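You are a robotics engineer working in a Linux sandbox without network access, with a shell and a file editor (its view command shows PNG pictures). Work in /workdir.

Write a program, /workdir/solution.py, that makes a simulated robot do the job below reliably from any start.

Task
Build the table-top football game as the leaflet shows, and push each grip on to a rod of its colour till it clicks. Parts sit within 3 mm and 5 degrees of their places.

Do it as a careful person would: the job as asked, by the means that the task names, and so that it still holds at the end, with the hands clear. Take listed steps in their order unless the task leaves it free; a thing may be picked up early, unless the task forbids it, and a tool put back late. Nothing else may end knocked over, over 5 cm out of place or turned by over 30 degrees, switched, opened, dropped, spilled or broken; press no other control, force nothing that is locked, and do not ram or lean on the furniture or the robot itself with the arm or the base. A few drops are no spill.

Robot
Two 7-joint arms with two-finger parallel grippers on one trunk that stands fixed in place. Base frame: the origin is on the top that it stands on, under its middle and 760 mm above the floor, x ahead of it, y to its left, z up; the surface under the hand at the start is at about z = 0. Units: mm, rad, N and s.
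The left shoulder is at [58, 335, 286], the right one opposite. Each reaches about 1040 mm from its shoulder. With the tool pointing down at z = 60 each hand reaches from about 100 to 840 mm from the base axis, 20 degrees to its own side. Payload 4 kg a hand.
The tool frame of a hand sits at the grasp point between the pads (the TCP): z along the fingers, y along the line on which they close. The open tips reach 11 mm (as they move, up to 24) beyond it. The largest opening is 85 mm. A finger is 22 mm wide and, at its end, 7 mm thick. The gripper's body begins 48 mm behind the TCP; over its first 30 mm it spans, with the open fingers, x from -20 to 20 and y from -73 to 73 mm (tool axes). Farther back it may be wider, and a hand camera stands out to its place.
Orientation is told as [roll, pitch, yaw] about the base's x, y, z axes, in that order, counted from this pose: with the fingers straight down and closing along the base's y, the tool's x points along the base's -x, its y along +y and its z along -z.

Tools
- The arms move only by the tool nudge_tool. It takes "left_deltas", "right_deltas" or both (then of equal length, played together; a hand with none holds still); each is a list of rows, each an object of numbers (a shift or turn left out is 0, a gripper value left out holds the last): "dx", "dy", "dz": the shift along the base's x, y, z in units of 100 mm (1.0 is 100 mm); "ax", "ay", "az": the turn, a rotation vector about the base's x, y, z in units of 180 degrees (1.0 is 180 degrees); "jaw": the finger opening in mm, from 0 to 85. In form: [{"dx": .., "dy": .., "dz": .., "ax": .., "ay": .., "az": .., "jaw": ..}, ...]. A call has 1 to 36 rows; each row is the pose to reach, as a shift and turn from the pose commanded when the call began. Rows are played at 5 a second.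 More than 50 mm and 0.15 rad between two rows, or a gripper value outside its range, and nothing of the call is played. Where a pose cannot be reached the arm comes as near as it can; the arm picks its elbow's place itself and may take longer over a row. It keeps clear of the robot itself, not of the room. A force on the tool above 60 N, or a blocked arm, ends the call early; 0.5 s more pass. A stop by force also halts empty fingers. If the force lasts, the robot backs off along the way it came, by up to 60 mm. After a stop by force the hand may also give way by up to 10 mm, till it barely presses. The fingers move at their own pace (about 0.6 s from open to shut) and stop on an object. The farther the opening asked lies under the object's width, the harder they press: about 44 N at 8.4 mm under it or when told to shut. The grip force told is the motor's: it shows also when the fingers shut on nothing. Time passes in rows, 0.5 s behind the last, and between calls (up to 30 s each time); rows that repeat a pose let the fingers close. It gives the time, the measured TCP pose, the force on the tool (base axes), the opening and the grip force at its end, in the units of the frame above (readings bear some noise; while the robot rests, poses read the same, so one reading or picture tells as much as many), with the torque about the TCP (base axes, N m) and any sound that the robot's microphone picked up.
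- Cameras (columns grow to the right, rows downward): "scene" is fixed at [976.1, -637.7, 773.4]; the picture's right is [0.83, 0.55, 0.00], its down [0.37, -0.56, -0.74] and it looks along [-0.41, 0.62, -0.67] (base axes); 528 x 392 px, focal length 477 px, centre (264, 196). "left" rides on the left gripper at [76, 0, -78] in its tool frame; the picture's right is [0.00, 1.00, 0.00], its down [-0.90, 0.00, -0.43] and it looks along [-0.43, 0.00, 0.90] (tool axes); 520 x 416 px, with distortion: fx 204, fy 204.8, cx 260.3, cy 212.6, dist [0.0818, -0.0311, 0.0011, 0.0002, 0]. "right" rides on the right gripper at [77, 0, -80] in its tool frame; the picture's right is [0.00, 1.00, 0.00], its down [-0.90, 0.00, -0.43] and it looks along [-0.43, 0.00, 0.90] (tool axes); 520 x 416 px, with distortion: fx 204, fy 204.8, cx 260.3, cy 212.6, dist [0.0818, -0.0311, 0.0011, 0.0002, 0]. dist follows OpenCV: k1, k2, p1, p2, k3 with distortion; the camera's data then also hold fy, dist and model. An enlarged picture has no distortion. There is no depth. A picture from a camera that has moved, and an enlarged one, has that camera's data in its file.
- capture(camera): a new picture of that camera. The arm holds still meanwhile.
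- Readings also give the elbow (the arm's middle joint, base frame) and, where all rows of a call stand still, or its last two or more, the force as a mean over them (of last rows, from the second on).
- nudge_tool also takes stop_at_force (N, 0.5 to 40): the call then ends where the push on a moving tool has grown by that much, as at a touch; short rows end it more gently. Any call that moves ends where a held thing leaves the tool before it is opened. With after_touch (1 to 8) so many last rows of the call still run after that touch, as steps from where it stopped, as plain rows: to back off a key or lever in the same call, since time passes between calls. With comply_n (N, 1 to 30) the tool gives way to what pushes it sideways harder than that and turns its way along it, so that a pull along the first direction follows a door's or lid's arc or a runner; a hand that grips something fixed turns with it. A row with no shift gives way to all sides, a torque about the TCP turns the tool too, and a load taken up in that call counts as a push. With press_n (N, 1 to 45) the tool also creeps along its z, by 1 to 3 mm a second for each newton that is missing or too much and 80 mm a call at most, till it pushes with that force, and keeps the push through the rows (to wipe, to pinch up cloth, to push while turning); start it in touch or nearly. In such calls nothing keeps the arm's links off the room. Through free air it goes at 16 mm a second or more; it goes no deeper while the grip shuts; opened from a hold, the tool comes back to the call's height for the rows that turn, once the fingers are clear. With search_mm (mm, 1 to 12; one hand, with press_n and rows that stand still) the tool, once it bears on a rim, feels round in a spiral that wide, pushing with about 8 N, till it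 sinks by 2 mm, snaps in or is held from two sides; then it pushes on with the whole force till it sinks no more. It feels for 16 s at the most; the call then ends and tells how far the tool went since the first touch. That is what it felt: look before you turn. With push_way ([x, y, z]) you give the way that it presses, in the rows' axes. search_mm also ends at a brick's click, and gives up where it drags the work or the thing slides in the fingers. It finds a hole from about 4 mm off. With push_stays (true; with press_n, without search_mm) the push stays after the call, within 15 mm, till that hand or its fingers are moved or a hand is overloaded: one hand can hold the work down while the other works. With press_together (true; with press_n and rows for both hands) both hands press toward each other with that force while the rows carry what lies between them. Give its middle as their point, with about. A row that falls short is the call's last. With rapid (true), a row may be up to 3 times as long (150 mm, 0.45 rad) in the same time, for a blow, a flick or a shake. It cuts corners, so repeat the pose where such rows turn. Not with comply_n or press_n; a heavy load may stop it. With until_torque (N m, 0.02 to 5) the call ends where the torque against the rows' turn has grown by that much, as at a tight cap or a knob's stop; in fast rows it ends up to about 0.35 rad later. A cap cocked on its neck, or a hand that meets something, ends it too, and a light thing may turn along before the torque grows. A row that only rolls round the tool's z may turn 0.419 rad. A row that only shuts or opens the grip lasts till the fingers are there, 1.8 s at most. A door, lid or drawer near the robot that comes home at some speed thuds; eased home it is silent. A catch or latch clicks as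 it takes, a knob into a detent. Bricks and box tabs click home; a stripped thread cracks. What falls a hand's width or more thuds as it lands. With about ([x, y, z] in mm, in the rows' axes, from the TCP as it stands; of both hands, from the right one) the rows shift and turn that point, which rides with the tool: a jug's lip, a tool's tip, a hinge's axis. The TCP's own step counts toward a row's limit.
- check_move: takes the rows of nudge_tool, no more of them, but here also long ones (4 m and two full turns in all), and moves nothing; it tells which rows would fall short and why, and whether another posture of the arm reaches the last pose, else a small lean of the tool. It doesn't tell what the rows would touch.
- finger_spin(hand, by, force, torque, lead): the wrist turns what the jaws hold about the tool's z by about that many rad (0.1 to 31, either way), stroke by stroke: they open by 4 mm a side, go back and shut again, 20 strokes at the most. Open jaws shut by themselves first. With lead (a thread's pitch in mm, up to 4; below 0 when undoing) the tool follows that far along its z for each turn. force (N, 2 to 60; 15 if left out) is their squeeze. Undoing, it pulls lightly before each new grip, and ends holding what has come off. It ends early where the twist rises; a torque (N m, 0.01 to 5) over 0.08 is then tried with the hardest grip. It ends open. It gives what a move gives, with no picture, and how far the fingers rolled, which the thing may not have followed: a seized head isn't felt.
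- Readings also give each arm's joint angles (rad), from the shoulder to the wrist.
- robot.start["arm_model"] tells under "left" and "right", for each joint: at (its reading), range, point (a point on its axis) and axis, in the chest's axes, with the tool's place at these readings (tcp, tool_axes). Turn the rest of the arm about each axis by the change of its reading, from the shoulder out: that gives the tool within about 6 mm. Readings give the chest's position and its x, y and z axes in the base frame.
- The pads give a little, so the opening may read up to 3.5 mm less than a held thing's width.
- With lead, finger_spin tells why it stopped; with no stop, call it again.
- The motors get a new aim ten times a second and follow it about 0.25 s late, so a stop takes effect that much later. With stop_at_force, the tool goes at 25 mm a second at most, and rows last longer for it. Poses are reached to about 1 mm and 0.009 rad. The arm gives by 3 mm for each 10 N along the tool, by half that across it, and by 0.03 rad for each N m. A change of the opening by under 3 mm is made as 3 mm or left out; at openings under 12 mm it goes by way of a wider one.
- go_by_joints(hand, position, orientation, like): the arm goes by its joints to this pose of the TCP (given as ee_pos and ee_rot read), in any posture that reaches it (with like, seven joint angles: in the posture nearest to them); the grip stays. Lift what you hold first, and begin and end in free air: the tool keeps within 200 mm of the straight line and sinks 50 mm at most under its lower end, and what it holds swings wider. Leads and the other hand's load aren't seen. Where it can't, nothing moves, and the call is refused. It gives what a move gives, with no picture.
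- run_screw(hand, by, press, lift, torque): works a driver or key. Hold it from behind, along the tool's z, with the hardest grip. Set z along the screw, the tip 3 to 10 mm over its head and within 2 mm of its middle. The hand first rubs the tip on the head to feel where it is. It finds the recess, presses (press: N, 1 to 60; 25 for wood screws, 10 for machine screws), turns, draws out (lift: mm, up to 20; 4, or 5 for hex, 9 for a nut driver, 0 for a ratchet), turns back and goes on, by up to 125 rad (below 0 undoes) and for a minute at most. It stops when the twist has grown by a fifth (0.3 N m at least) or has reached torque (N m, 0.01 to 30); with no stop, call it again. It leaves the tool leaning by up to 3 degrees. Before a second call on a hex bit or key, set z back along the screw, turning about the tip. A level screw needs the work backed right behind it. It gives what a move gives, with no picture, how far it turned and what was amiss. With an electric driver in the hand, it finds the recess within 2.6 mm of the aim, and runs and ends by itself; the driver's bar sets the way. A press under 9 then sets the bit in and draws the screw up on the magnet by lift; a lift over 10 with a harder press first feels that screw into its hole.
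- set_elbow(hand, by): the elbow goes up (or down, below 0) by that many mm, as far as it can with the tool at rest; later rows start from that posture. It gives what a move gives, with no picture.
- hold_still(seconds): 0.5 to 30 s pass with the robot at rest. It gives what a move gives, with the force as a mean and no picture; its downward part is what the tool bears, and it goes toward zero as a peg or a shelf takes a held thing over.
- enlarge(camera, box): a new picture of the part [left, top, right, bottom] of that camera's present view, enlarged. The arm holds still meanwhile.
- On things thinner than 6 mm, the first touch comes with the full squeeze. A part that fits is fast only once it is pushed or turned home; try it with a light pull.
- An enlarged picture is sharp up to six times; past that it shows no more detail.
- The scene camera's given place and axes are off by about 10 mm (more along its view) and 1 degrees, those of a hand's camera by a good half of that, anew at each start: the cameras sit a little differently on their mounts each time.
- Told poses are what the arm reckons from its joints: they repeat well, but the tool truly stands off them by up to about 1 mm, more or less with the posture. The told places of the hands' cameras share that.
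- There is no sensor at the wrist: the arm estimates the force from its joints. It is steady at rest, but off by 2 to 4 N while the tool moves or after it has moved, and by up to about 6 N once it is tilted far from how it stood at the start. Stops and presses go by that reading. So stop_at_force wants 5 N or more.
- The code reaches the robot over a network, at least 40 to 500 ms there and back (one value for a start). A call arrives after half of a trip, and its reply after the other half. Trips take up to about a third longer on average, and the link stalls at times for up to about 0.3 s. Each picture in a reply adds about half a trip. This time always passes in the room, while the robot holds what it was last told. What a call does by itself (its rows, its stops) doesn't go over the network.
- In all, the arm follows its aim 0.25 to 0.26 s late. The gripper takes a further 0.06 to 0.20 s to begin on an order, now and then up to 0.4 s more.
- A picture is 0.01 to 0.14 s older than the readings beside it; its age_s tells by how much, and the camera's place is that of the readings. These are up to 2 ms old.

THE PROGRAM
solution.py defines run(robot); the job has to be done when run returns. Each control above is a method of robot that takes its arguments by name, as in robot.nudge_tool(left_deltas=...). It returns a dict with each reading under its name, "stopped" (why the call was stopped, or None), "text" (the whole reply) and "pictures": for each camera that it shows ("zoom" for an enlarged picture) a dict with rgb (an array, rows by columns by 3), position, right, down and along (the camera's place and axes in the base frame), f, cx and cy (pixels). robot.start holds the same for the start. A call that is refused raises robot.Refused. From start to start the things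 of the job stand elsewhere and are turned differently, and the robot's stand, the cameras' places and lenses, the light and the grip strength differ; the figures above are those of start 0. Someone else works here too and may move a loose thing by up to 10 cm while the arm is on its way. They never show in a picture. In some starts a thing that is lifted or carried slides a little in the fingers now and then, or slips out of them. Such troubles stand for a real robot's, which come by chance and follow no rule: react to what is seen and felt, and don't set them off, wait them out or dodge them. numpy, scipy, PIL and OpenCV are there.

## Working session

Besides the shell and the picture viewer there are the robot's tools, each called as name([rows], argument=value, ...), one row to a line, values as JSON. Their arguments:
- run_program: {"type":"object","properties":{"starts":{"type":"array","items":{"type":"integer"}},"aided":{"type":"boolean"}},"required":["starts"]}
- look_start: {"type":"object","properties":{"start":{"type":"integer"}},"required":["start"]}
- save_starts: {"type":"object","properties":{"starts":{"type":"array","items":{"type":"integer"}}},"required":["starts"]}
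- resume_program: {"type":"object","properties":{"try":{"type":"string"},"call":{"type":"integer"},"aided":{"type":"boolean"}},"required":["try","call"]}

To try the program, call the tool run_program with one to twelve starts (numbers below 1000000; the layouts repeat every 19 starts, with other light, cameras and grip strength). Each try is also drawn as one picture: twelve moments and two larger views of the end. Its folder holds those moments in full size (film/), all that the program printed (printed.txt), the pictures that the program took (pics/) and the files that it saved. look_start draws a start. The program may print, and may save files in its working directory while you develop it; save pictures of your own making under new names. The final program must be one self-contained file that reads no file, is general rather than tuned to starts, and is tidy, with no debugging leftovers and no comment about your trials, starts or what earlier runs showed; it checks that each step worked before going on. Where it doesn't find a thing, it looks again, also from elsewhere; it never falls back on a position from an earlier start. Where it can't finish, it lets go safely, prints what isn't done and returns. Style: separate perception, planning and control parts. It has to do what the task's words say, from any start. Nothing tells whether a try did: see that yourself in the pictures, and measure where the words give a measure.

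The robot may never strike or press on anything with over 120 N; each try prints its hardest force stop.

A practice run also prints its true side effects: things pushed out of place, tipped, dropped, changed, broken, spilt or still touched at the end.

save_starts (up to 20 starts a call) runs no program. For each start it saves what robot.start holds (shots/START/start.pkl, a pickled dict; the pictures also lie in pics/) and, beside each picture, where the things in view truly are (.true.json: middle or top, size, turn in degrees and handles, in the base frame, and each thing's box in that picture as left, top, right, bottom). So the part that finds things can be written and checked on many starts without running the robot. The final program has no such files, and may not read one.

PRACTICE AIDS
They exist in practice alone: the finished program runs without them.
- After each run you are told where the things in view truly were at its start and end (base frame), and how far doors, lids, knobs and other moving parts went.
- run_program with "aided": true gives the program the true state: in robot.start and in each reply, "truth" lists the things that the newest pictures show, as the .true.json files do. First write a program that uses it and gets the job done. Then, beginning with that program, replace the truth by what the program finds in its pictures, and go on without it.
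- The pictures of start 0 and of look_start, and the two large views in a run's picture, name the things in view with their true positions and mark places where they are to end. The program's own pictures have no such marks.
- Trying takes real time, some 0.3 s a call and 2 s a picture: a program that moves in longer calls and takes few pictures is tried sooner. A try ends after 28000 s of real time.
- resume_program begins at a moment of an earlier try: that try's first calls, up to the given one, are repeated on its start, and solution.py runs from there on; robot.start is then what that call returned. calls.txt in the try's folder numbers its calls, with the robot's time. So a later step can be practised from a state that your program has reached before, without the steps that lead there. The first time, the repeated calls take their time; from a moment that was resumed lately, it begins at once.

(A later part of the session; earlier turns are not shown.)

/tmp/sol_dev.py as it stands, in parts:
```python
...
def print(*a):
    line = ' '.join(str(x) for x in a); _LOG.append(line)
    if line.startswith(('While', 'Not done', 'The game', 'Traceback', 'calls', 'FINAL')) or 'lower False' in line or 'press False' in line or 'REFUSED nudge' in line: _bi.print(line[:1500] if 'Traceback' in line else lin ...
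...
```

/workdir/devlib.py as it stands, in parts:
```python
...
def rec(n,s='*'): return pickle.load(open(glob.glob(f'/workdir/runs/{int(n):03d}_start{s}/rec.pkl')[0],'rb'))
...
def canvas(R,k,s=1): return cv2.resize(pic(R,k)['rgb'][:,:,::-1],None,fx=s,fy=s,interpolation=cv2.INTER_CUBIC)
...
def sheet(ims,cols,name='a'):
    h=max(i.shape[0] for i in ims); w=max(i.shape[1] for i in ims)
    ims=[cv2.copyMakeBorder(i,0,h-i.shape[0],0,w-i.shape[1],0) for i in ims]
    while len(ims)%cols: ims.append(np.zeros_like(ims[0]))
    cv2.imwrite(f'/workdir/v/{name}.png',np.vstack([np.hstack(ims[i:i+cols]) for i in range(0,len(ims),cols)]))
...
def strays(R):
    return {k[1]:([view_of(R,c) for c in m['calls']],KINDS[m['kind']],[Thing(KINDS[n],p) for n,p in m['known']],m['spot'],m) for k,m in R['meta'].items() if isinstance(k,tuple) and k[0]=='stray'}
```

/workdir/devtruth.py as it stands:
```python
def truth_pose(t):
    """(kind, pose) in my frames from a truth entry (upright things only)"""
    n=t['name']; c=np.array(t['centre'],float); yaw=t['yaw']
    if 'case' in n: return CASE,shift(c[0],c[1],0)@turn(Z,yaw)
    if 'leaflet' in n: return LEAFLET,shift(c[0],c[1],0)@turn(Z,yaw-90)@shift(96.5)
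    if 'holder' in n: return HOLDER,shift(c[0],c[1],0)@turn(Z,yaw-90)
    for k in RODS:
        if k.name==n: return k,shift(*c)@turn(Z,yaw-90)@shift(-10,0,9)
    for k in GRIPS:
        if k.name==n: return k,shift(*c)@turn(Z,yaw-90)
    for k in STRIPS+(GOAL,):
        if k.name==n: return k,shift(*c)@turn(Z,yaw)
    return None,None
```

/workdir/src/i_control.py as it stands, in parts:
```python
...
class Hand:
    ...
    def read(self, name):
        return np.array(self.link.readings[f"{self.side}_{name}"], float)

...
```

```bash
cd /workdir && grep -v "best_from\|check_case\|refind_case\|mount" runs/030_start47/log.txt | cut -c1-210 | head -90; cat src/e_hstray.py src/g_grasps.py
```

```text
  stock leaflet(0.2 -1.5 -1.4|0.0) reddefe(1.0 -1.6 -0.1|0.3) redatta(1.5 -1.5 -0.1|0.3) bluedef(-1.4 1.1 -0.1|0.3) blueatt(-1.4 1.1 -0.1|0.4) rodhold(1.1 -0.8 0.0|0.3) goal(-1.8 0.1 -0.5|-0.2) goal(-1.8 0.3 -0
== fitting the goal call 55 t 122
  took left cost 0.8 lean 0 open +14 width 54.7 to [ 477. -128.   33.]
   [63 nudge_tool] None | heard: thud
While fitting the goal: CHAOS drop at [472.  31. 151.].
  stock leaflet(3.6 -3.3 0.0|1.0) reddefe(1.0 -1.2 -0.0|0.2) redatta(1.4 -0.7 -0.1|-0.3) bluedef(-1.9 0.8 -0.1|0.3) blueatt(-0.9 0.7 -0.1|0.3) rodhold(1.1 -0.3 0.0|0.3) goal(-1.6 0.2 -0.5|-0.3) siderai(0.0 1.3 
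  stock 
  114 spots goal [array([472., -37.,  34.]), array([ 751., -253.,   20.]), array([750., -81.,  19.])]
   [130] stray goal views 6 s0.57 at [467. -21.  32.] up [-0. -0. -1.] true [(466.0, -20.0, 33.0, 180)] 20s
== gathering fallen parts call 130 t 303
  took left cost 0.1 lean 0 open +14 width 63.9 to [ 200. -275.   21.]
  141 check_load   goal             s0.59 v0.66 d[ 0.1 -0.4 -0.1 -0.2  0.  -0.1] err(0.5 1.5 0.1|0.2 tilt 180)
  lower True [ 0.02 -0.1  -0.33] [ 1.  -0.1  2.7]
   [187] stray goal views 6 s0.57 at [ 201. -275.   19.] up [-0.01 -0.01 -1.  ] true [(200.0, -274.0, 21.0, 180)] 31s
  took right cost 5.1 lean 45 open +14 width 63.9 to [ 225. -350.   17.]
  196 check_load   goal             s0.84 v0.71 d[-0.7  0.3  2.2 -0.1 -1.6  0.4] err(-1.0 -1.6 -1.7|-82.4)
  lower True [-0.05  0.25  0.34] [ 1.1 -0.5  2.4]
   [217] stray goal views 6 s0.24 at [ 226. -356.   20.] up [-0.09  0.11 -0.99] true [(224.0, -353.0, 17.0, 90)] 25s
While gathering fallen parts: the goal did not stay where it was put.
  stock leaflet(0.9 0.0 -0.4|-0.0) reddefe(0.3 -1.1 -0.0|0.0) redatta(1.2 -0.3 -0.0|-179.4) bluedef(-0.9 0.7 -0.0|0.1) blueatt(-0.9 0.7 -0.0|0.2) rodhold(0.7 0.4 0.0|0.6) goal(-1.7 0.2 -0.4|-0.2) siderai(-0.8 -
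  stock goal(-2.0 7.9 3.6|-5.5)
   [281] stray goal views 6 s0.25 at [ 225. -355.   18.] up [-0.11  0.   -0.99] true [(224.0, -353.0, 17.0, 90)] 31s
== fitting the goal call 281 t 733
   [290 nudge_tool] stopped in row 20 (left hand): the force on the tool changed by as much as was asked; the commanded pose now lies on the row's line, as far along as the tool got | stopped in row 20 (left ha
While fitting the goal: the fingers did not get hold of the goal.
  stock leaflet(1.8 -0.1 -0.1|-0.0) reddefe(0.2 1.1 -0.1|1.9) redatta(0.8 -0.1 -0.0|-0.3) bluedef(-0.6 1.0 -0.1|-0.0) blueatt(-0.5 1.0 0.0|0.2) rodhold(-0.1 1.8 0.0|1.9) goal(-1.8 0.2 -0.4|-0.2) siderai(0.3 1.2
  stock 
   [357] stray side rail views 6 s0.83 at [519. 251.   6.] up [-0.   -0.05  1.  ] true [(519.0, 252.0, 6.0, 0)] 11s
  357 spots goal [array([ 228., -352.,   26.]), array([ 237., -339.,   70.]), array([ 679., -359.,   56.])]
   [374] stray goal views 6 s0.21 at [ 225. -351.   21.] up [-0.26 -0.03 -0.96] true [(224.0, -352.0, 17.0, 90)] 31s
   [392] stray goal views 6 s0.23 at [ 225. -356.   24.] up [-0.66  0.01 -0.75] true [(224.0, -352.0, 17.0, 90)] 29s
   [407] stray goal views 6 s0.08 at [ 632. -344.  109.] up [-0.53 -0.31  0.79] true [(224.0, -352.0, 17.0, 90)] 22s
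== gathering fallen parts call 407 t 1142
  took left cost 0.2 lean 3 open +14 width 16.3 to [475. 250.   6.]
  417 check_load   side rail        s0.87 v0.48 d[-0.1 -0.7 -1.2  0.1  0.5 -0.1] err(0.2 1.1 -1.3|-0.4 tilt 2)
  lower True [-0.32 -0.25 -1.38] [-0.7  0.   1. ]
== fitting the goal call 422 t 1202
  took right cost 0.9 lean 12 open +14 width 54.7 to [ 476. -128.   33.]
  439 check_load   goal             s0.69 v0.73 d[-0.6 -0.2 -1.6 -0.  -3.2 -0.1] err(0.3 0.4 -0.1|-0.2 tilt 3)
  lower True [ 0.21  0.28 -0.33] [0.  0.9 2.5]
  445 sits         goal             s0.99 v0.94 d[ 1.7  0.4 -0.8  0.  -0.1 -0. ] err(0.7 0.6 -0.7|-0.0)
== fitting the goal call 445 t 1257
While fitting the goal: the part is not to be found.
  stock leaflet(2.1 -1.9 -0.6|-0.0) reddefe(0.8 -1.5 0.0|0.2) redatta(1.3 -1.9 0.0|0.2) bluedef(-1.3 1.1 -0.0|0.2) blueatt(-0.8 0.7 -0.0|0.3) rodhold(0.9 -0.4 0.0|0.3) siderai(-0.1 1.3 0.2|-0.1) siderai(0.0 0.3
  stock goal(-3.6 -0.4 3.7|152.4)
   [511] stray goal views 6 s0.25 at [ 226. -354.   17.] up [ 0.12 -0.04 -0.99] true [(224.0, -352.0, 17.0, 90)] 28s
== fitting the goal call 511 t 1412
While fitting the goal: the fingers did not get hold of the goal.
  stock leaflet(3.5 2.7 0.0|1.0) reddefe(1.1 -0.9 -0.0|0.1) redatta(1.7 -1.4 -0.1|0.3) bluedef(-2.0 0.8 -0.0|0.4) blueatt(-1.1 0.8 -0.1|0.4) rodhold(1.5 -0.2 0.0|0.1) siderai(-0.0 1.4 -0.0|-0.1) siderai(-0.2 1.
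  stock 
  587 spots goal [array([ 219., -353.,   28.]), array([ 718., -321.,   26.]), array([ 720., -308.,   80.])]
   [603] stray goal views 6 s0.25 at [ 222. -355.   19.] up [-0.1   0.06 -0.99] true [(220.0, -352.0, 17.0, 90)] 26s
   [618] stray goal views 6 None true [(476.0, -129.0, 33.0, 0)] 0s
   [633] stray goal views 6 None true [(476.0, -129.0, 33.0, 0)] 0s
== fitting the goal call 633 t 1753
While fitting the goal: the part is not to be found.
  stock leaflet(1.7 -2.0 -1.0|0.0) reddefe(0.9 -1.3 -0.0|0.2) redatta(1.3 -1.5 -0.0|0.2) bluedef(-1.3 0.8 -0.1|0.2) blueatt(-1.1 0.7 -0.1|0.1) rodhold(1.1 -0.4 0.0|0.1) siderai(0.0 1.6 0.1|-0.1) siderai(-0.2 0.
  stock 
  680 spots goal [array([ 223., -353.,   27.]), array([ 236., -341.,   72.]), array([725., -89.,  83.])]
   [695] stray goal views 6 s0.67 at [ 221. -353.   16.] up [-1.   -0.   -0.01] true [(220.0, -352.0, 17.0, 90)] 29s
== gathering fallen parts call 695 t 1894
  took left cost 0.5 lean 0 open +14 width 63.9 to [ 225. -325.   17.]
  714 check_load   goal             s0.52 v0.72 d[ 0.9  0.2 -0.1 -0.  -0.4 -0.2] err(-0.5 -0.7 -0.6|-17.4 tilt 89)
  lower True [ 0.24 -0.45 -0.23] [0.3 0.2 1.6]
   [752] stray goal views 6 s0.31 at [ 226. -330.   23.] up [-0.91  0.   -0.42] true [(225.0, -325.0, 17.0, 90)] 24s
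While gathering fallen parts: the goal did not stay where it was put.
  stock leaflet(3.6 -3.3 0.0|1.0) reddefe(0.6 -1.2 -0.0|-0.1) redatta(1.3 -1.2 -0.0|0.3) bluedef(-1.4 1.3 0.1|0.2) blueatt(-1.2 0.7 -0.1|0.3) rodhold(1.3 -0.3 0.0|0.3) siderai(0.1 0.9 0.1|-0.1) siderai(-0.2 0.6
  stock 
  798 spots goal [array([ 227., -326.,   27.]), array([ 283., -459.,   30.]), array([ 249., -316.,   71.])]
   [833] stray goal views 6 s0.29 at [ 226. -329.   23.] up [-0.91 -0.02 -0.41] true [(225.0, -325.0, 17.0, 90)] 23s
   [848] stray goal views 6 None true [(225.0, -325.0, 17.0, 90)] 0s
   [880] stray goal views 6 s0.23 at [ 225. -326.   26.] up [-0.02  0.76 -0.65] true [(225.0, -325.0, 17.0, 90)] 24s
== fitting the goal call 880 t 2346
While fitting the goal: the part is not to be found.
  stock leaflet(0.7 0.1 -0.5|-0.0) reddefe(0.6 -1.3 -0.1|0.1) redatta(1.3 -0.5 -0.1|-179.8) bluedef(-1.0 1.0 -0.0|0.0) blueatt(-1.1 0.8 -0.0|0.2) rodhold(1.2 0.2 0.0|0.2) siderai(-0.9 0.2 0.1|-0.1) siderai(-0.2
  stock 
  926 spots goal [array([ 227., -327.,   26.]), array([ 248., -313.,   67.]), array([ 513., -359.,   80.])]
   [958] stray goal views 6 s0.34 at [ 226. -329.   22.] up [-0.93 -0.01 -0.36] true [(225.0, -325.0, 17.0, 90)] 29s
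   [990] stray goal views 6 s0.29 at [ 226. -327.   22.] up [-0.83 -0.02 -0.55] true [(225.0, -325.0, 17.0, 90)] 26s
   [1005] stray goal views 6 s0.14 at [ 482. -312.  138.] up [-0.36  0.59 -0.72] true [(476.0, -129.0, 33.0, 0)] 24s
== fitting the goal call 1005 t 2687
While fitting the goal: the part is not to be found.
  stock leaflet(1.6 0.1 -0.1|-0.0) reddefe(0.0 0.6 -0.0|1.7) redatta(1.5 0.6 -0.1|-0.3) bluedef(-1.8 1.1 -0.0|0.3) blueatt(-1.0 0.5 0.0|0.1) rodhold(2.0 1.2 0.0|-0.3) siderai(0.3 1.3 -0.0|-0.1) siderai(0.1 0.5 
  stock 
  1052 spots goal [array([ 223., -326.,   26.]), array([ 238., -314.,   71.]), array([ 679., -363.,   57.])]
   [1085] stray goal views 6 s0.26 at [ 226. -326.   25.] up [-0.75  0.07 -0.66] true [(225.0, -325.0, 17.0, 90)] 22s
   [1114] stray goal views 6 s0.26 at [ 226. -328.   20.] up [-0.06  0.   -1.  ] true [(225.0, -325.0, 17.0, 90)] 23s
   [1129] stray goal views 6 None true [(476.0, -129.0, 33.0, 0)] 1s
== fitting the goal call 1129 t 3013
While fitting the goal: the part is not to be found.
# ---- Finding a part that has fallen, however it lies -------------------------------------

FLIPS = [np.eye(4)] + [turn(axis, 180) for axis in (X, Y, Z)]


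def patches(thing, colour):
    """Convex solids that take in what a known thing shows of a colour."""
    if thing.kind is CASE and colour in ("red", "blue"):
        return [apply(thing.pose @ turn(Z, 180 * (colour == "red")), corners((107, 140), (-34, 34), [FLOOR_Z]))]
    return [box.corners() for box in thing.boxes()] if thing.kind is LEAFLET or thing.kind.colour == colour else []


def carve(views, colour, known, points):
    """Those points that have a colour in nearly all views that show them, where no known thing accounts for it."""
    solids, cover = [solid for thing in known for solid in patches(thing, colour)], boxes_of(known)
    layers = [view.mask(lit(colour)) & ~view.hidden & ~view.cover(solids, 2.5) for view in views]
    points = points[sum(view.sample(layer, points).astype(int) for view, layer in zip(views, layers)) >= 2]
    for box in cover:
        points = points[box.distance(points) > 2.5]
    shown = [view.shows(points, cover) for view in views]
    ayes = sum(seen & view.sample(layer, points) for view, layer, seen in zip(views, layers, shown))
    noes = sum(seen & ~view.sample(view.mask(colour), points) for view, seen in zip(views, shown))
    return points[ayes >= 2 + 3 * noes]


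def stray_spots(views, kind, known, area):
    """Places in or near an area where something unknown has a kind's colour, the likeliest first."""
    low, high = area.min(0) - 100, area.max(0) + 100
    cloud = carve(views, kind.colour, known, lattice((*low, 5), (*high, 110), (4, 4, 6)))
    spots, reach = [], kind.size.max() / 2 + 10
    while len(cloud) > 8 and len(spots) < 3:
        tree = cKDTree(cloud)
        densest = cloud[tree.query_ball_point(cloud, 14, return_length=True).argmax()]
        members = tree.query_ball_point(densest, 2 * reach if kind in STRIPS else min(reach, 100))
        spots.append(cloud[members].mean(0))
        cloud = np.delete(cloud, members, 0)
    return spots


def stray_guesses(kind, cloud):
    """Poses in which a thing fills a cloud of points well without sticking out of it, the best first."""
    random = np.random.default_rng(0)
    solids = [solid.points for solid in kind.solids if solid.colour == kind.colour]
    volumes = np.array([np.ptp(points, axis=0).prod() for points in solids])
    body = np.vstack([random.dirichlet(np.full(len(points), 1.5 / len(points)), int(64 * share)) @ points
                      for points, share in zip(solids, volumes / volumes.sum())])
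    tree, sample = cKDTree(cloud), cloud[random.choice(len(cloud), 60)]

    def misfits(poses):
        outside = tree.query(spread(poses, body), distance_upper_bound=15)[0]
        unfilled = np.min([box.distance(spread(np.linalg.inv(poses), sample)) for box in kind.boxes], 0)
        return outside.clip(0, 15).mean(1) + 0.5 * unfilled.clip(0, 15).mean(1)

    rotations = Rotation.random(6000, random_state=0).as_matrix()
    poses = np.array([pose(rotation, cloud.mean(0) - rotation @ body.mean(0)) for rotation in rotations])
    poses = poses[np.argsort(misfits(poses))[:48]]
    for size in 0.8 ** np.arange(12):
        steps = random.normal(size=(30, 6)) * size * np.r_[kind.size[0] / 15 + 3, 6, 6, 0.4, [12 / kind.size[0]] * 2]
        trials = poses[:, None] @ np.array([np.eye(4)] + [from_vector(step) for step in steps])
        poses = trials[np.arange(len(poses)), misfits(trials.reshape(-1, 4, 4)).reshape(len(poses), -1).argmin(1)]
    guesses = []
    for where in poses[np.argsort(misfits(poses))]:
        where = face_up(kind, where @ turn(Z, 180 * (where[:3, 0].sum() < 0)))
        for guess in [where @ flip for flip in FLIPS] if kind is GOAL else [where]:
            if all(max(np.divide(apart(guess, other), (6, 18))) > 1 for other in guesses):
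                guesses.append(guess)
    return guesses[:24 if kind is GOAL else 8]


def face_up(kind, where):
    """Of the poses in which a thing looks the same, the one in which it is most nearly upright."""
    if kind in GRIPS:
        return where @ turn(X, np.degrees(np.arctan2(-where[2, 1], where[2, 2])))
    return where @ turn(X, 180) if kind in STRIPS and where[2, 2] < 0 else where


def long_end(views, where, cover):
    """How surely the end of a rod's shaft that the pose takes for the long one is so: from -1 to 1."""
    def steel_share(points):
        shown = np.array([view.shows(points, cover) for view in views])
        steel = np.array([view.sample(view.mask("steel"), points) for view in views])
        return ((shown & steel).sum() + 0.5) / (shown.sum() + 1)

    tip = corners(np.arange(111, 121.0), [0], [0])
    return steel_share(apply(where, tip)) - steel_share(apply(where, -tip))


def find_stray(views, kind, known, spot):
    """The best fit of a part that lies in any attitude near a spot; None if nothing is there."""
    reach = 0.7 * kind.size.max() + 30
    cloud = carve(views, kind.colour, known, lattice((*(spot[:2] - reach), 3), (*(spot[:2] + reach), 150), np.full(3, 3.0)))
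    if len(cloud) < 20:
        return None
    cover = boxes_of(known)

    def refined(guess, reaches):
        return fit(views, kind, guess, anywhere(guess), cover, reaches)

    fits = sorted((refined(guess, (6, 3, 1.5)) for guess in stray_guesses(kind, cloud)), key=lambda found: -found.support)
    guesses = [face_up(kind, found.pose) for found in fits[:3]]
    if kind in RODS:
        guesses = [guess @ turn(Z, 180 * (long_end(views, guess, cover) < 0)) for guess in guesses]
    return max((refined(guess, (3, 1.5, 0.8, 0.6)) for guess in guesses), key=lambda found: found.support)


# ---- Grasps and seats ------------------------------------------------------------------

Grasp = namedtuple("Grasp", "tool width opening cost")  # the tool's pose in the thing's axes
LEANS = (0, -12, 12, -24, 24, -35, 35, -45, -55)  # about the fingers' closing line; above 0 lowers the camera
ROLLS = (0, -12, 12, -24, 24, -36, 36, -48, 48)  # about a rod
SPARES = (14, 9, 6)  # how much wider than a thing the fingers come to it, the safest first


def pinches(spot, facing, lowest, width, cost=0.0, leans=LEANS):
    """Grasps from above about a spot, with the camera facing that way and no fingertip below lowest."""
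    grasps = []
    for lean in leans:
        sine, cosine = np.sin(np.radians(lean)), np.cos(np.radians(lean))
        inset = (spot[2] - lowest - FINGER_HALF * abs(sine)) / cosine
        aside = np.sign(lean) * np.clip(6 - inset, 0, 6)  # a shallow hold is at the tip's lower corner
        tool = shift(*spot) @ turn(Z, facing + 180) @ turn(Y, -lean) @ TOOL_DOWN @ shift(-aside, 0, inset - tip_reach(width))
        grasps.append(Grasp(tool, width, width + SPARES[0], cost))
    return grasps


def goal_grasps():
    """By the sides behind the ribs, or else from front to back across the roof."""
    grasps, ribs = [], Box.spanning((-17, 3.5), (-40, 40), (-21, 22))
    for facing in (0, 180):
        for lean in LEANS[:7]:
            sides = (pinches((x, 0, 11), facing, -4, 55, leans=[lean]) for x in np.arange(9, 24.0))
            grasps += next((side for side in sides if ribs.distance(apply(side[0].tool, hand_spheres(57)[0])).min() > 0), [])
        grasps += pinches((0, 0, 17), facing + 90, 3.5, 33.8, cost=0.8)
    return grasps


def strip_grasps(kind):
    """Across the width, best so near an end that the camera sees its hole."""
    places = ((60, 0), (20, 0.3), (100, 0.5), (-50, 0.8)) if kind is RAIL else ((0, 0), (35, 0.3), (-35, 0.5))
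    return [grasp for end, facing in ((1, 0), (-1, 180)) for x, cost in places for grasp in pinches((end * x, 0, 0), facing, -4, 16, cost)]


def rod_grasps(kind):
    """By the chest of a man near the middle."""
    men = [x for x in kind.men if abs(x) < 30]
    return [grasp for x in men for facing in (0, 180) for grasp in pinches((x, 0, 4), facing, -9, 12, abs(x - 5) / 100)]


def grip_grasps():
    """Across the grip, with the camera on the side of its hole."""
    return [grasp for x, cost in ((3, 0), (11, 0.3), (-4, 0.3)) for grasp in pinches((x, 0, 0), 180, -6, 16, cost)]


def shifting_grasps(kind):
    """Grasps that serve to set a thing down elsewhere."""
    if kind not in GRIPS:
        return (ALL_ROUND if kind in RODS else GRASPS)[kind]
    across = [pinches((x, 0, 0), facing, -6, 16, abs(x) / 50) for x in (0, -14, 14) for facing in (0, 180)]
    return sum(across + [pinches((0, 0, 0), facing, -6, 2 * GRIP_HALF, 0.3) for facing in (90, -90)], [])


def tail_grasps():
    """On the short end of a rod that lies in the case."""
    grasps = [grasp for x, facing in itertools.product((2, -2), (180, 0))
              for grasp in pinches((ROD_TAIL + x, 0, 0), facing, -12, 6, (2 - x) / 10 + 0.1 * (facing == 0))]
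    return [grasp._replace(tool=turn(X, roll) @ grasp.tool) for grasp in grasps for roll in ROLLS]


def all_round_grasps(kind):
    """Grasps from all sides, for a thing in any attitude."""
    def about(frame, width, leans, depths, cost=0.0):
        """Across a frame's y axis, with the fingertips so far beyond its origin."""
        return [Grasp(frame @ turn(Y, lean) @ turn(Z, facing) @ TOOL_DOWN @ shift(z=depth - tip_reach(width)), width, width + SPARES[0],
                      cost + (max(depths) - depth) / 12) for lean in leans for facing in (0, 180) for depth in depths]

    if kind is GOAL:
        fans = [about(shift(-8, 0, z), 64, range(0, 360, 15), (8, 2), abs(z) / 30) for z in (-9, 0, 9)]
        fans += [about(shift(0, 19 * side, 12) @ turn(Z, 90), 33.8, np.arange(0, 121, 15) * side, (9,), 0.4) for side in (-1, 1)]
        fans += [about(shift(8, 19 * side, 0) @ turn(X, 90), 41, 90 + np.arange(-15, 121, 15) * side, (9,), 0.6) for side in (-1, 1)]
    elif kind in STRIPS:
        fans = [about(shift(x) @ turn(X, roll + half), width, (0, -20, 20), depths, abs(x) / 150) for half in (0, 180)
                for roll, width, depths in ((0, 16, (4, 0.5)), (90, 12, (4, -4))) for x in np.linspace(-0.4, 0.4, 7) * kind.size[0]]
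    elif kind in RODS:
        places = list(np.convolve(kind.men, (0.5, 0.5), "valid")) + [ROD_TAIL + 4, ROD_TIP - 20]
        fans = [about(shift(x) @ turn(X, roll), 6, (0, -15, 15), (8, 4), abs(x) / 80) for x in places for roll in range(0, 360, 15)]
    else:
        fans = [about(shift(x) @ turn(X, roll), 16, range(-60, 61, 20), (5,), abs(x) / 40) for x in (0, -13, 13) for roll in range(0, 360, 30)]
        fans += [about(turn(Z, 90), 2 * GRIP_HALF, range(-45, 46, 15), (5,), 0.3)]
    return [grasp for grasp in sum(fans, [])
            if min(box.distance(apply(grasp.tool, hand_spheres(round(grasp.width + 3))[0])).min() for box in kind.boxes) > 0]


def rests(kind):
    """The attitudes in which a thing may be left on the table, in groups from the best to the worst."""
    def rolled(*rolls):
        return [turn(X, roll) for roll in rolls]

    def on_top(attitude):
        return moved(attitude, -min(apply(attitude, solid.points)[:, 2].min() for solid in kind.solids) * Z)

    if kind in STRIPS:  # one that is held by its broad faces is stood on an edge, so tilted that it tips on to one of them
        groups = [rolled(0, 180), rolled(45, -45, 135, -135), rolled(90, -90)]
    elif kind is GOAL:
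        groups = [rolled(0), [turn(Y, 90), turn(Y, -90)], rolled(180, 90, -90)]
    else:
        groups = [rolled(94, -94), rolled(60, -60, 30, -30, 0)] if kind in RODS else [rolled(*range(0, 360, 15))]
    return [[on_top(attitude) for attitude in group] for group in groups]


ALL_ROUND, RESTS = {kind: all_round_grasps(kind) for kind in PARTS}, {kind: rests(kind) for kind in PARTS}
GRASPS = {GOAL: goal_grasps(), **{kind: strip_grasps(kind) for kind in STRIPS},
          **{kind: rod_grasps(kind) for kind in RODS}, **{kind: grip_grasps() for kind in GRIPS}}
TAIL_GRASPS = tail_grasps()

Seat = namedtuple("Seat", "kind pose depth")  # in the case's axes; depth is how far the part goes down into it
SEATS = (
    Seat(GOAL, turn(Z, 180) @ shift(152.95, 0, FLOOR_Z + 20.5), WALL_Z - FLOOR_Z),
    Seat(GOAL, shift(152.95, 0, FLOOR_Z + 20.5), WALL_Z - FLOOR_Z),
    Seat(RED_DEFENCE, shift(-90, 0, ROD_Z) @ turn(Z, -90), 8),
    Seat(RED_ATTACK, shift(30, 0, ROD_Z) @ turn(Z, -90), 8),
    Seat(BLUE_ATTACK, shift(-30, 0, ROD_Z) @ turn(Z, 90), 8),
    Seat(BLUE_DEFENCE, shift(90, 0, ROD_Z) @ turn(Z, 90), 8),
    Seat(RAIL, shift(0, -PIN_Y, WALL_Z + 6), PIN_Z - WALL_Z),
    Seat(RAIL, shift(0, PIN_Y, WALL_Z + 6), PIN_Z - WALL_Z),
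    Seat(BLUE_BAR, shift(PIN_X, 0, WALL_Z + 18) @ turn(Z, 90), PIN_Z - WALL_Z - 12),
    Seat(RED_BAR, shift(-PIN_X, 0, WALL_Z + 18) @ turn(Z, 90), PIN_Z - WALL_Z - 12),
)
GRIP_ON_ROD = shift(ROD_TIP + GRIP_HALF - GRIP_DEPTH)
RUN_UP = GRIP_DEPTH + 9  # how far from its place on the rod a grip is lined up


def seat_of(kind):
    return next(seat for seat in SEATS if seat.kind is kind)


def is_seated(kind, local):
    """Whether a pose in the case's axes is that of a seat; a rod may have slid and rolled in its notches."""
    ends = corners((-0.5, 0.5), (-0.5, 0.5), [0]) * kind.size * (1, kind is GOAL, 0)
    limits = (15 if kind in RODS else 3, 3, 3)
    return any(np.all(np.abs(apply(inverse(place) @ local, ends) - ends) < limits) and (kind in RODS or local[2, 2] > 0.99)
               for seat in SEATS if seat.kind is kind for place in equal_poses(kind, seat.pose))


def equal_poses(kind, where):
    """The poses in which a thing of this kind looks and fits the same."""
    if kind in STRIPS:
        return [where, where @ turn(Z, 180)]
    return [where @ turn(X, roll) for roll in ROLLS] if kind in GRIPS else [where]
```

```bash
cd /workdir && cat src/e_fit.py; cat src/d_view.py; cat t_stray.py
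```

```text
# ---- Fitting a known shape to a picture ------------------------------------------------

Fit = namedtuple("Fit", "pose information support seen")
Leeway = namedtuple("Leeway", "frame spread")  # how far a pose may be off, in the axes of a frame


def on_table(where):
    return Leeway(pose(position=where[:3, 3]), (60, 60, 0.8, 0.003, 0.003, 1))


def anywhere(where):
    return Leeway(pose(position=where[:3, 3]), (60, 60, 30, 0.3, 0.3, 1))


def near(where):
    return Leeway(pose(position=where[:3, 3]), (3, 3, 0.8, 0.003, 0.003, 0.015))


def in_notches(where):
    return Leeway(where, (8, 1.5, 0.4, 0.1, 0.002, 0.008))


def in_fingers(pads):
    return Leeway(pads, (1.5, 0.4, 1.5, 0.01, 0.015, 0.01))


def outline_samples(view, kind, where):
    """Points on the outlines of a thing's solids: the points, their outward normals, and colours."""
    hulls = []
    for solid in kind.solids:
        if solid.colour == "hole" and unit(view.eye - where[:3, 3]) @ where[:3, 2] < 0.15:
            continue
        points = apply(where, solid.points)
        pixels = view.project(points)[0].astype(np.float32)
        order = cv2.convexHull(pixels, returnPoints=False)[:, 0]
        hulls.append((solid.colour, points[order], pixels[order]))
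    samples = []
    for colour, points, pixels in hulls:
        ends, steps = np.roll(points, -1, 0), np.roll(pixels, -1, 0) - pixels
        lengths = np.linalg.norm(ends - points, axis=1) * np.minimum(view.project(points)[1], view.project(ends)[1])
        lengths = np.minimum(lengths, np.linalg.norm(steps, axis=1))
        marks = np.r_[0, np.cumsum(lengths)]
        along = np.arange(0.5, marks[-1], max(2.0 if colour == "hole" else 4.0, marks[-1] / 600))
        edge = np.searchsorted(marks, along) - 1
        spots = points[edge] + (ends - points)[edge] * ((along - marks[edge]) / lengths[edge])[:, None]
        normals = unit(steps[edge] @ [[0, -1], [1, 0]])
        beyond = view.project(spots)[0] + 1.5 * normals
        free = np.ones(len(spots), bool)
        for other_colour, _, other in hulls:
            if other is not pixels and "hole" not in (colour, other_colour):
                free &= ~within(other, beyond)
        samples.append((spots[free], normals[free], colour))
    return samples


def within(hull, pixels):
    normals = (np.roll(hull, -1, 0) - hull) @ [[0, -1], [1, 0]]
    return (pixels @ normals.T < (hull * normals).sum(1)).all(1)


def line_samples(view, kind, where):
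    """Points on the white lines that a thing shows, and the lines' normals in the picture."""
    shown = ~blocked(apply(inverse(where), view.eye), kind.marks, kind.boxes)
    points, ahead = apply(where, kind.marks[shown]), apply(where, (kind.marks + kind.ways)[shown])
    return points, unit((view.project(ahead)[0] - view.project(points)[0]) @ [[0, -1], [1, 0]])


def measure_offsets(view, points, normals, colour, reach):
    """How far along each normal (pixels) the picture shows the edge or line, and how like the right one it is (0 to 1)."""
    pixels, scale = view.project(points)
    limits = np.maximum(reach * scale, 2.5)[:, None]
    width = max(0.7 * np.median(scale), 0.8)
    steps = np.arange(-1, 1.001, 1 / np.ceil(2 * min(limits.max(), 90) + 8 * width + 8))
    steps *= (len(steps) - 1) / 4
    grid = pixels[:, None] + steps[:, None] * normals[:, None]
    if colour == "line":
        profile = view.read(view.image.min(2), grid)
        strength = sharpness = -ndimage.gaussian_filter1d(profile, 2 * width, order=2) * (2 * width) ** 2
        likeness = 1.0 * (strength > 0.09 * profile) * (strength > 5)
    else:
        profile = view.read(view.image, grid)  # its root brings out edges in the shade, but shifts each to its dark side
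        strength, sharpness = (np.linalg.norm(ndimage.gaussian_filter1d(profile ** power, 1.6, axis=1, order=1), axis=2) for power in (0.5, 1.2))
        coloured = view.read(view.mask(colour), grid)
        inside = (np.roll(coloured, 4, 1) > 0.5) | (np.roll(coloured, max(int(3 * width), 4), 1) > 0.5)
        glare = 0.1 * (reach < 1) * (strength > 0.12)  # close to the outline, a clear edge will do without the colour
        likeness = (strength > 0.05) * np.maximum(inside, glare) * (1 - 0.8 * np.roll(coloured, -5, 1))
    peak = (sharpness >= np.roll(sharpness, 1, 1)) & (sharpness > np.roll(sharpness, -1, 1)) & (np.abs(steps) <= limits)
    merit = strength * likeness * peak * (1 - 0.6 * (steps / limits) ** 2)
    best, rows = merit.argmax(1).clip(1, len(steps) - 2), np.arange(len(points))
    before, here, after = (sharpness[rows, best + k] for k in (-1, 0, 1))
    offsets = steps[best] + 0.25 * (before - after) / np.minimum(before - 2 * here + after, -1e-9)
    return np.where(merit[rows, best] > 0, (offsets, likeness[rows, best]), 0.0)


class Match:
    """The edges and lines that one view shows close to where a thing's would be."""

    def __init__(self, view, kind, where, cover, reach):
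        groups = outline_samples(view, kind, where)
        if len(kind.marks) and (not groups or reach < 2 < view.project(where[:3, 3])[1]):
            groups.append((*line_samples(view, kind, where), "line"))
        found = [(np.zeros((0, 3)), np.zeros((0, 2)), [], [], np.zeros(0, str))]
        for points, normals, colour in groups:
            shown = view.shows(points, cover)
            if shown.any():
                points, normals = points[shown], normals[shown]
                found.append((points, normals, *measure_offsets(view, points, normals, colour, reach), np.full(len(points), colour)))
        points, self.normals, offsets, self.likeness, colours = (np.concatenate(column) for column in zip(*found))
        self.view, self.local = view, apply(inverse(where), points)
        self.seen = len(points) / max(sum(len(group[0]) for group in groups), 1)
        self.aims = view.project(points)[0] + offsets[:, None] * self.normals
        self.errors = np.select([colours == "line", colours == "steel"], [0.06, 0.3], 0.15)
        # Neighbouring points err alike, so that many of them count for a few only.
        valid, on_line = self.likeness > 0, colours == "line"
        self.shares = valid * np.where(on_line, 80 / max(np.sum(valid & on_line), 80), 16 / max(np.sum(valid & ~on_line), 32))

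    def misses(self, where):
        """For a pose: the points, how far each is from what was found for it (mm), and the pixels in a mm there."""
        points = apply(where, self.local)
        pixels, scale = self.view.project(points)
        return points, ((self.aims - pixels) * self.normals).sum(1) / scale, scale

    def equations(self, where, frame, tolerance):
        """The normal equations for a shift and a turn in a frame's axes, with little weight on wide misses."""
        points, misses, scale = self.misses(where)
        depthwise = -(self.normals * (self.view.project(points)[0] - self.view.centre)).sum(1) / self.view.focal
        slopes = np.c_[self.normals, depthwise] @ self.view.camera[:3, :3].T @ frame[:3, :3]
        slopes = np.c_[slopes, np.cross(apply(inverse(frame), points), slopes)]
        doubts = (misses / np.maximum(np.maximum(tolerance, 2 * self.errors), 0.5 / scale)) ** 2
        weights = self.shares / ((0.3 / scale) ** 2 + self.errors ** 2) / (1 + doubts) ** 2
        return slopes.T @ (slopes * weights[:, None]), slopes.T @ (weights * misses)

    def tally(self, where):
        """For each way that an edge may run, how many points there are and how many of them are borne out."""
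        _, misses, scale = self.misses(where)
        close = np.abs(misses) < np.maximum(np.maximum(0.4, 2 * self.errors), 1 / scale)
        ways = np.square(self.normals @ ring(1, 24)[:12].T) ** 2
        return ways.sum(0), (close * self.likeness ** 0.2) @ ways


def fit(views, kind, start, leeway, cover=(), reaches=(5, 3, 1.5, 0.8, 0.6)):
    """The pose at which a thing's outlines and lines match some views best.

    The boxes in cover hide what lies behind them. Of the result, seen is the share of the outline that
    is in view. Support is the share of that which is borne out, with much weight on the edges of
    the direction that does worst: so a bar that is misplaced along its length has little."""
    prior = np.diag(1 / np.square(leeway.spread))
    anchor, change, where = inverse(leeway.frame) @ start, np.zeros(6), start
    for reach in reaches:
        matches = [Match(view, kind, where, cover, reach) for view in views]
        seen = max(match.seen for match in matches)
        if sum(np.count_nonzero(match.likeness) for match in matches) < 8:
            return Fit(where, prior, 0.0, seen)
        for tolerance in reach * np.array([1.0, 0.6, 0.4, 0.3]):
            pivot = leeway.frame @ shift(*change[:3])
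            information, pull = map(sum, zip((prior, -prior @ change), *(match.equations(where, pivot, tolerance) for match in matches)))
            step = np.linalg.solve(information, pull)
            change = np.r_[change[:3] + step[:3], (Rotation.from_rotvec(step[3:]) * Rotation.from_rotvec(change[3:])).as_rotvec()]
            where = leeway.frame @ from_vector(change) @ anchor
    counts, borne = np.array([match.tally(where) for match in matches]).transpose(1, 0, 2)
    worst = ((borne + 0.3) / (counts + 1.5)).min(1)
    return Fit(where, information, (borne.sum() / counts.sum() + np.average(worst, weights=counts.sum(1))) / 2, seen)


def fit_in_fingers(view, kind, start, pads):
    """The pose of a thing that may have slid or tipped between the pads: the one that is borne out best for the least change."""
    def attempt(slide, reaches):
        guess = pads @ shift(slide[0], 0, slide[1]) @ turn(Y, slide[2]) @ inverse(pads) @ start
        found = fit([view], kind, guess, in_fingers(pads), (), reaches)
        x, _, z, _, tip, _ = to_vector(inverse(pads) @ found.pose @ inverse(start) @ pads)
        return found.support - 0.012 * np.linalg.norm([x, max(z, -3 * z), np.degrees(tip)]), (x, z, np.degrees(tip)), found

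    tries = [attempt((0, 0, 0), (0.8, 0.6, 0.5))] + [attempt((0, down, 0), (2, 1, 0.6, 0.5)) for down in (0, 3, 6, 10)]
    if max(merit for merit, _, _ in tries) < 0.6:
        tries += [attempt(slide, (4, 2, 1, 0.6, 0.5)) for slide in itertools.product((0, -6, 6), (0, 7), (0, -5, 5))]
    _, slide, _ = max(tries, key=lambda entry: entry[0])
    tries += [attempt(slide, (1, 0.6, 0.5))]
    return max(tries, key=lambda entry: entry[0])[2]


def hole_agrees(view, where):
    """Whether the end of a grip that faces the camera shows a hole just where the pose says so."""
    eye = apply(inverse(where), view.eye)
    if abs(eye[0]) - GRIP_HALF < 0.15 * np.linalg.norm(eye):
        return True
    spots = corners(np.sign(eye[0]) * GRIP_HALF + np.arange(-1.5, 1.6, 0.25), (-5.3, 0, 5.3), (-0.5, 0.5))
    left, middle, right = view.read(view.image.mean(2), view.project(apply(where, spots))[0]).reshape(-1, 3, 2).mean(2).T
    return (np.min(middle / np.minimum(left, right)) < 0.73) == (eye[0] < 0)


def solve_mount(views, fits):
    """How the camera truly sits on its mount, from views of the case that the hand took turned in several ways."""
    arm_error = np.diag(np.square([0.25, 0.25, 0.25, 0.001, 0.001, 0.001]))
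    whiten = [np.linalg.cholesky(np.linalg.inv(np.linalg.inv(found.information) + arm_error)).T for found in fits]
    seen = [inverse(view.camera) @ found.pose for view, found in zip(views, fits)]

    def case_of(unknown):
        return shift(*unknown[6:9]) @ turn(Z, unknown[9])

    def misses(unknown):
        case, rows = case_of(unknown), [unknown[:3] / 15, unknown[3:6] / 0.02, unknown[8:9] / 0.4]
        for view, local, weight in zip(views, seen, whiten):
            where = view.told @ from_vector(unknown[:6]) @ local
            rows.append(weight @ np.r_[where[:3, 3] - case[:3, 3], Rotation.from_matrix(where[:3, :3] @ case[:3, :3].T).as_rotvec()])
        return np.concatenate(rows)

    last = fits[-1].pose
    result = least_squares(misses, np.r_[np.zeros(6), last[:2, 3], 0, heading(last[:3, 0])], x_scale="jac")
    return from_vector(result.x[:6]), case_of(result.x), np.abs(result.fun).max()


# ======================================================================================
# Perception
# ======================================================================================

WORKSPACE = (-100, 1100), (-900, 900)  # the part of the table that the hands can get to


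class View:
    """One picture without distortion, and the camera that took it."""

    def __init__(self, picture, correction=np.eye(4), gains=None):
        axes = np.column_stack([picture["right"], picture["down"], picture["along"]])
        self.told = pose(Rotation.from_matrix(axes).as_matrix(), picture["position"])
        self.camera = self.told @ correction
        self.tool = self.told @ inverse(CAMERA_MOUNT)  # the pose of the hand, if the camera is on one
        self.eye = self.camera[:3, 3]
        self.focal, self.centre = picture["f"], np.array([picture["cx"], picture["cy"]]) - 0.5
        image = cv2.GaussianBlur(picture["rgb"].astype(np.float32), (0, 0), 0.7)
        self.gains = white_balance(image) if gains is None else gains
        self.image = image * self.gains
        self.hidden = np.zeros(self.image.shape[:2], bool)
        self._masks = {}

    def project(self, points):
        """Pixels of points, and how many pixels a millimetre spans there."""
        local = apply(inverse(self.camera), points)
        scale = self.focal / np.maximum(local[..., 2], 1.0)
        return local[..., :2] * scale[..., None] + self.centre, scale

    def on_level(self, pixels, z):
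        """The points at height z that pixels show."""
        rays = np.c_[(np.atleast_2d(pixels) - self.centre) / self.focal, np.ones(len(np.atleast_2d(pixels)))]
        rays = rays @ self.camera[:3, :3].T
        return self.eye + rays * ((z - self.eye[2]) / np.minimum(rays[:, 2:], -0.05))

    def cover(self, solids, margin):
        """Which pixels convex solids (arrays of points) cover, with a margin in mm."""
        mask = np.zeros(self.hidden.shape, np.uint8)
        for points in solids:
            pixels, scale = self.project(points)
            if np.median(scale) < self.focal / 10:
                hull = cv2.convexHull(np.clip(pixels, -2e4, 2e4).round().astype(np.int32))
                cv2.fillConvexPoly(mask, hull, 1)
                cv2.polylines(mask, [hull], True, 1, int(min(2 * margin * np.median(scale), 200)) + 1)
        return mask > 0

    def sample(self, layer, points):
        """For points, the values of a true-or-false layer of this picture; false at its rim and beyond."""
        pixels = np.clip(self.project(points)[0].round(), 0, np.array(layer.shape[::-1]) - 1).astype(int)
        return np.pad(layer[4:-4, 4:-4], 4)[pixels[:, 1], pixels[:, 0]]

    def shows(self, points, cover=()):
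        """Which points are in the picture, and neither behind the hand nor behind one of some boxes."""
        return self.sample(~self.hidden, points) & ~blocked(self.eye, points, cover)

    def mask(self, colour):
        """Which pixels have a colour."""
        if colour not in self._masks:
            self._masks[colour] = colour_mask(self.image, colour)
        return self._masks[colour]

    def read(self, layer, pixels, outside=0.0):
        """The values of a layer of this picture at pixels."""
        grid = np.asarray(pixels, np.float32).reshape(len(pixels), -1, 2)
        values = cv2.remap(layer.astype(np.float32, copy=False), grid, None, cv2.INTER_LINEAR, borderValue=[outside] * 4)
        return values.reshape(np.shape(pixels)[:-1] + layer.shape[2:])


def tints(image):
    """How much redder than green, how much greener than blue, and how light each pixel is."""
    red, green, blue = np.log(image + 8).transpose(2, 0, 1)
    return red - green, green - blue, image.mean(2)


def white_balance(image):
    """The gains that bring a wide picture to standard light, going by the wood of the table and the case."""
    warm, yellow, light = tints(image)
    wood = (np.abs(yellow - 0.45) < 0.25) & (np.abs(warm - 0.25) < 0.17) & (warm < yellow - 0.05) & (light > 60)
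    if wood.mean() < 0.02:
        return np.ones(3, np.float32)
    return np.float32([180, 142, 93]) / np.median(image[wood & (light >= np.median(light[wood]))], axis=0)


def colour_mask(image, colour):
    warm, yellow, light = tints(image)
    rules = {
        "red": lambda: (warm - yellow > 0.36) & (warm > 0.42),
        "blue": lambda: (yellow < -0.12) & (warm + yellow < -0.3),
        "green": lambda: (warm < -0.15) & (yellow > 0.12),
        "white": lambda: (warm + yellow < 0.42) & (np.abs(warm) < 0.22) & (yellow > -0.2) & (light > 40),
        "lit white": lambda: rules["white"]() & (light > 135),
        "brown": lambda: (np.abs(warm - yellow - 0.25 * np.log(light / 138 + 0.01) - 0.35) < 0.35) & (warm > 0.2) & (light < 115),
        "lit brown": lambda: rules["brown"]() & (warm - yellow > -0.09) & (light > 40),
        "black": lambda: (np.abs(warm + yellow) < 0.35) & (np.abs(warm) < 0.2) & (light < 85),
        "steel": lambda: (np.abs(warm + yellow) < 0.5) & (np.abs(warm) < 0.25) & (light > 45),
        "hole": lambda: light < 0.8 * ndimage.median_filter(light[::4, ::4], 25).repeat(4, 0).repeat(4, 1)[:len(light), :light.shape[1]],
    }
    return rules[colour]()


def lit(colour):
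    """The name of a colour as it looks in full light, where nothing else is like it."""
    return "lit " + colour if colour in ("white", "brown") else colour


exec(open('devlib.py').read())
import multiprocessing as mp
def job(a):
    n,s,k=a; R=rec(n,s); V,kind,known,spot,m=strays(R)[k]; t0=time.time(); f=find_stray(V,kind,known,spot)
    T=[t for c in m['calls'] for t in R['log'][c-1][2].get('truth',[]) if t['name']==kind.name]
    return '%s:%s:%d %s %s true %s %.0fs'%(n,s,k,kind.name,f and 's%.2f at %s up %s'%(f.support,f.pose[:3,3].round(),f.pose[2,:3]),sorted({(*t['centre'],t['tilt']) for t in T},key=lambda c:np.linalg.norm(c[:3]-spot))[:1],time.time()-t0), f and [overlay(R,c,kind,f.pose,boxes_of(known),s=0.8) for c in m['calls'][:6]]
if __name__=='__main__':
    J=[(n,s,int(k)) for a in sys.argv[1:] for n,s,ks in [a.split(':')] for k in ks.split(',')]
    with mp.Pool(2) as P: A=P.map(job,J,1)
    for l,_ in A: print(l)
    sheet(A[0][1],3)
```

```bash
cd /workdir && export OMP_NUM_THREADS=1 && cat > /tmp/s1.py <<'EOF'
exec(open('devlib.py').read())
R=rec(30,47); S=strays(R); ims=[]
good=S[695][4]['pose']; print(good)
for key in (217,752):
    views,kind,known,spot,m=S[key]
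    for c in m['calls']: ims.append(canvas(R,c,0.8))
sheet(ims,4)
EOF
python3 /tmp/s1.py
```

```text
[[   0.     -1.     -0.02  221.37]
 [  -0.01   -0.02    1.   -353.18]
 [  -1.     -0.     -0.01   16.08]
 [   0.      0.      0.      1.  ]]
```

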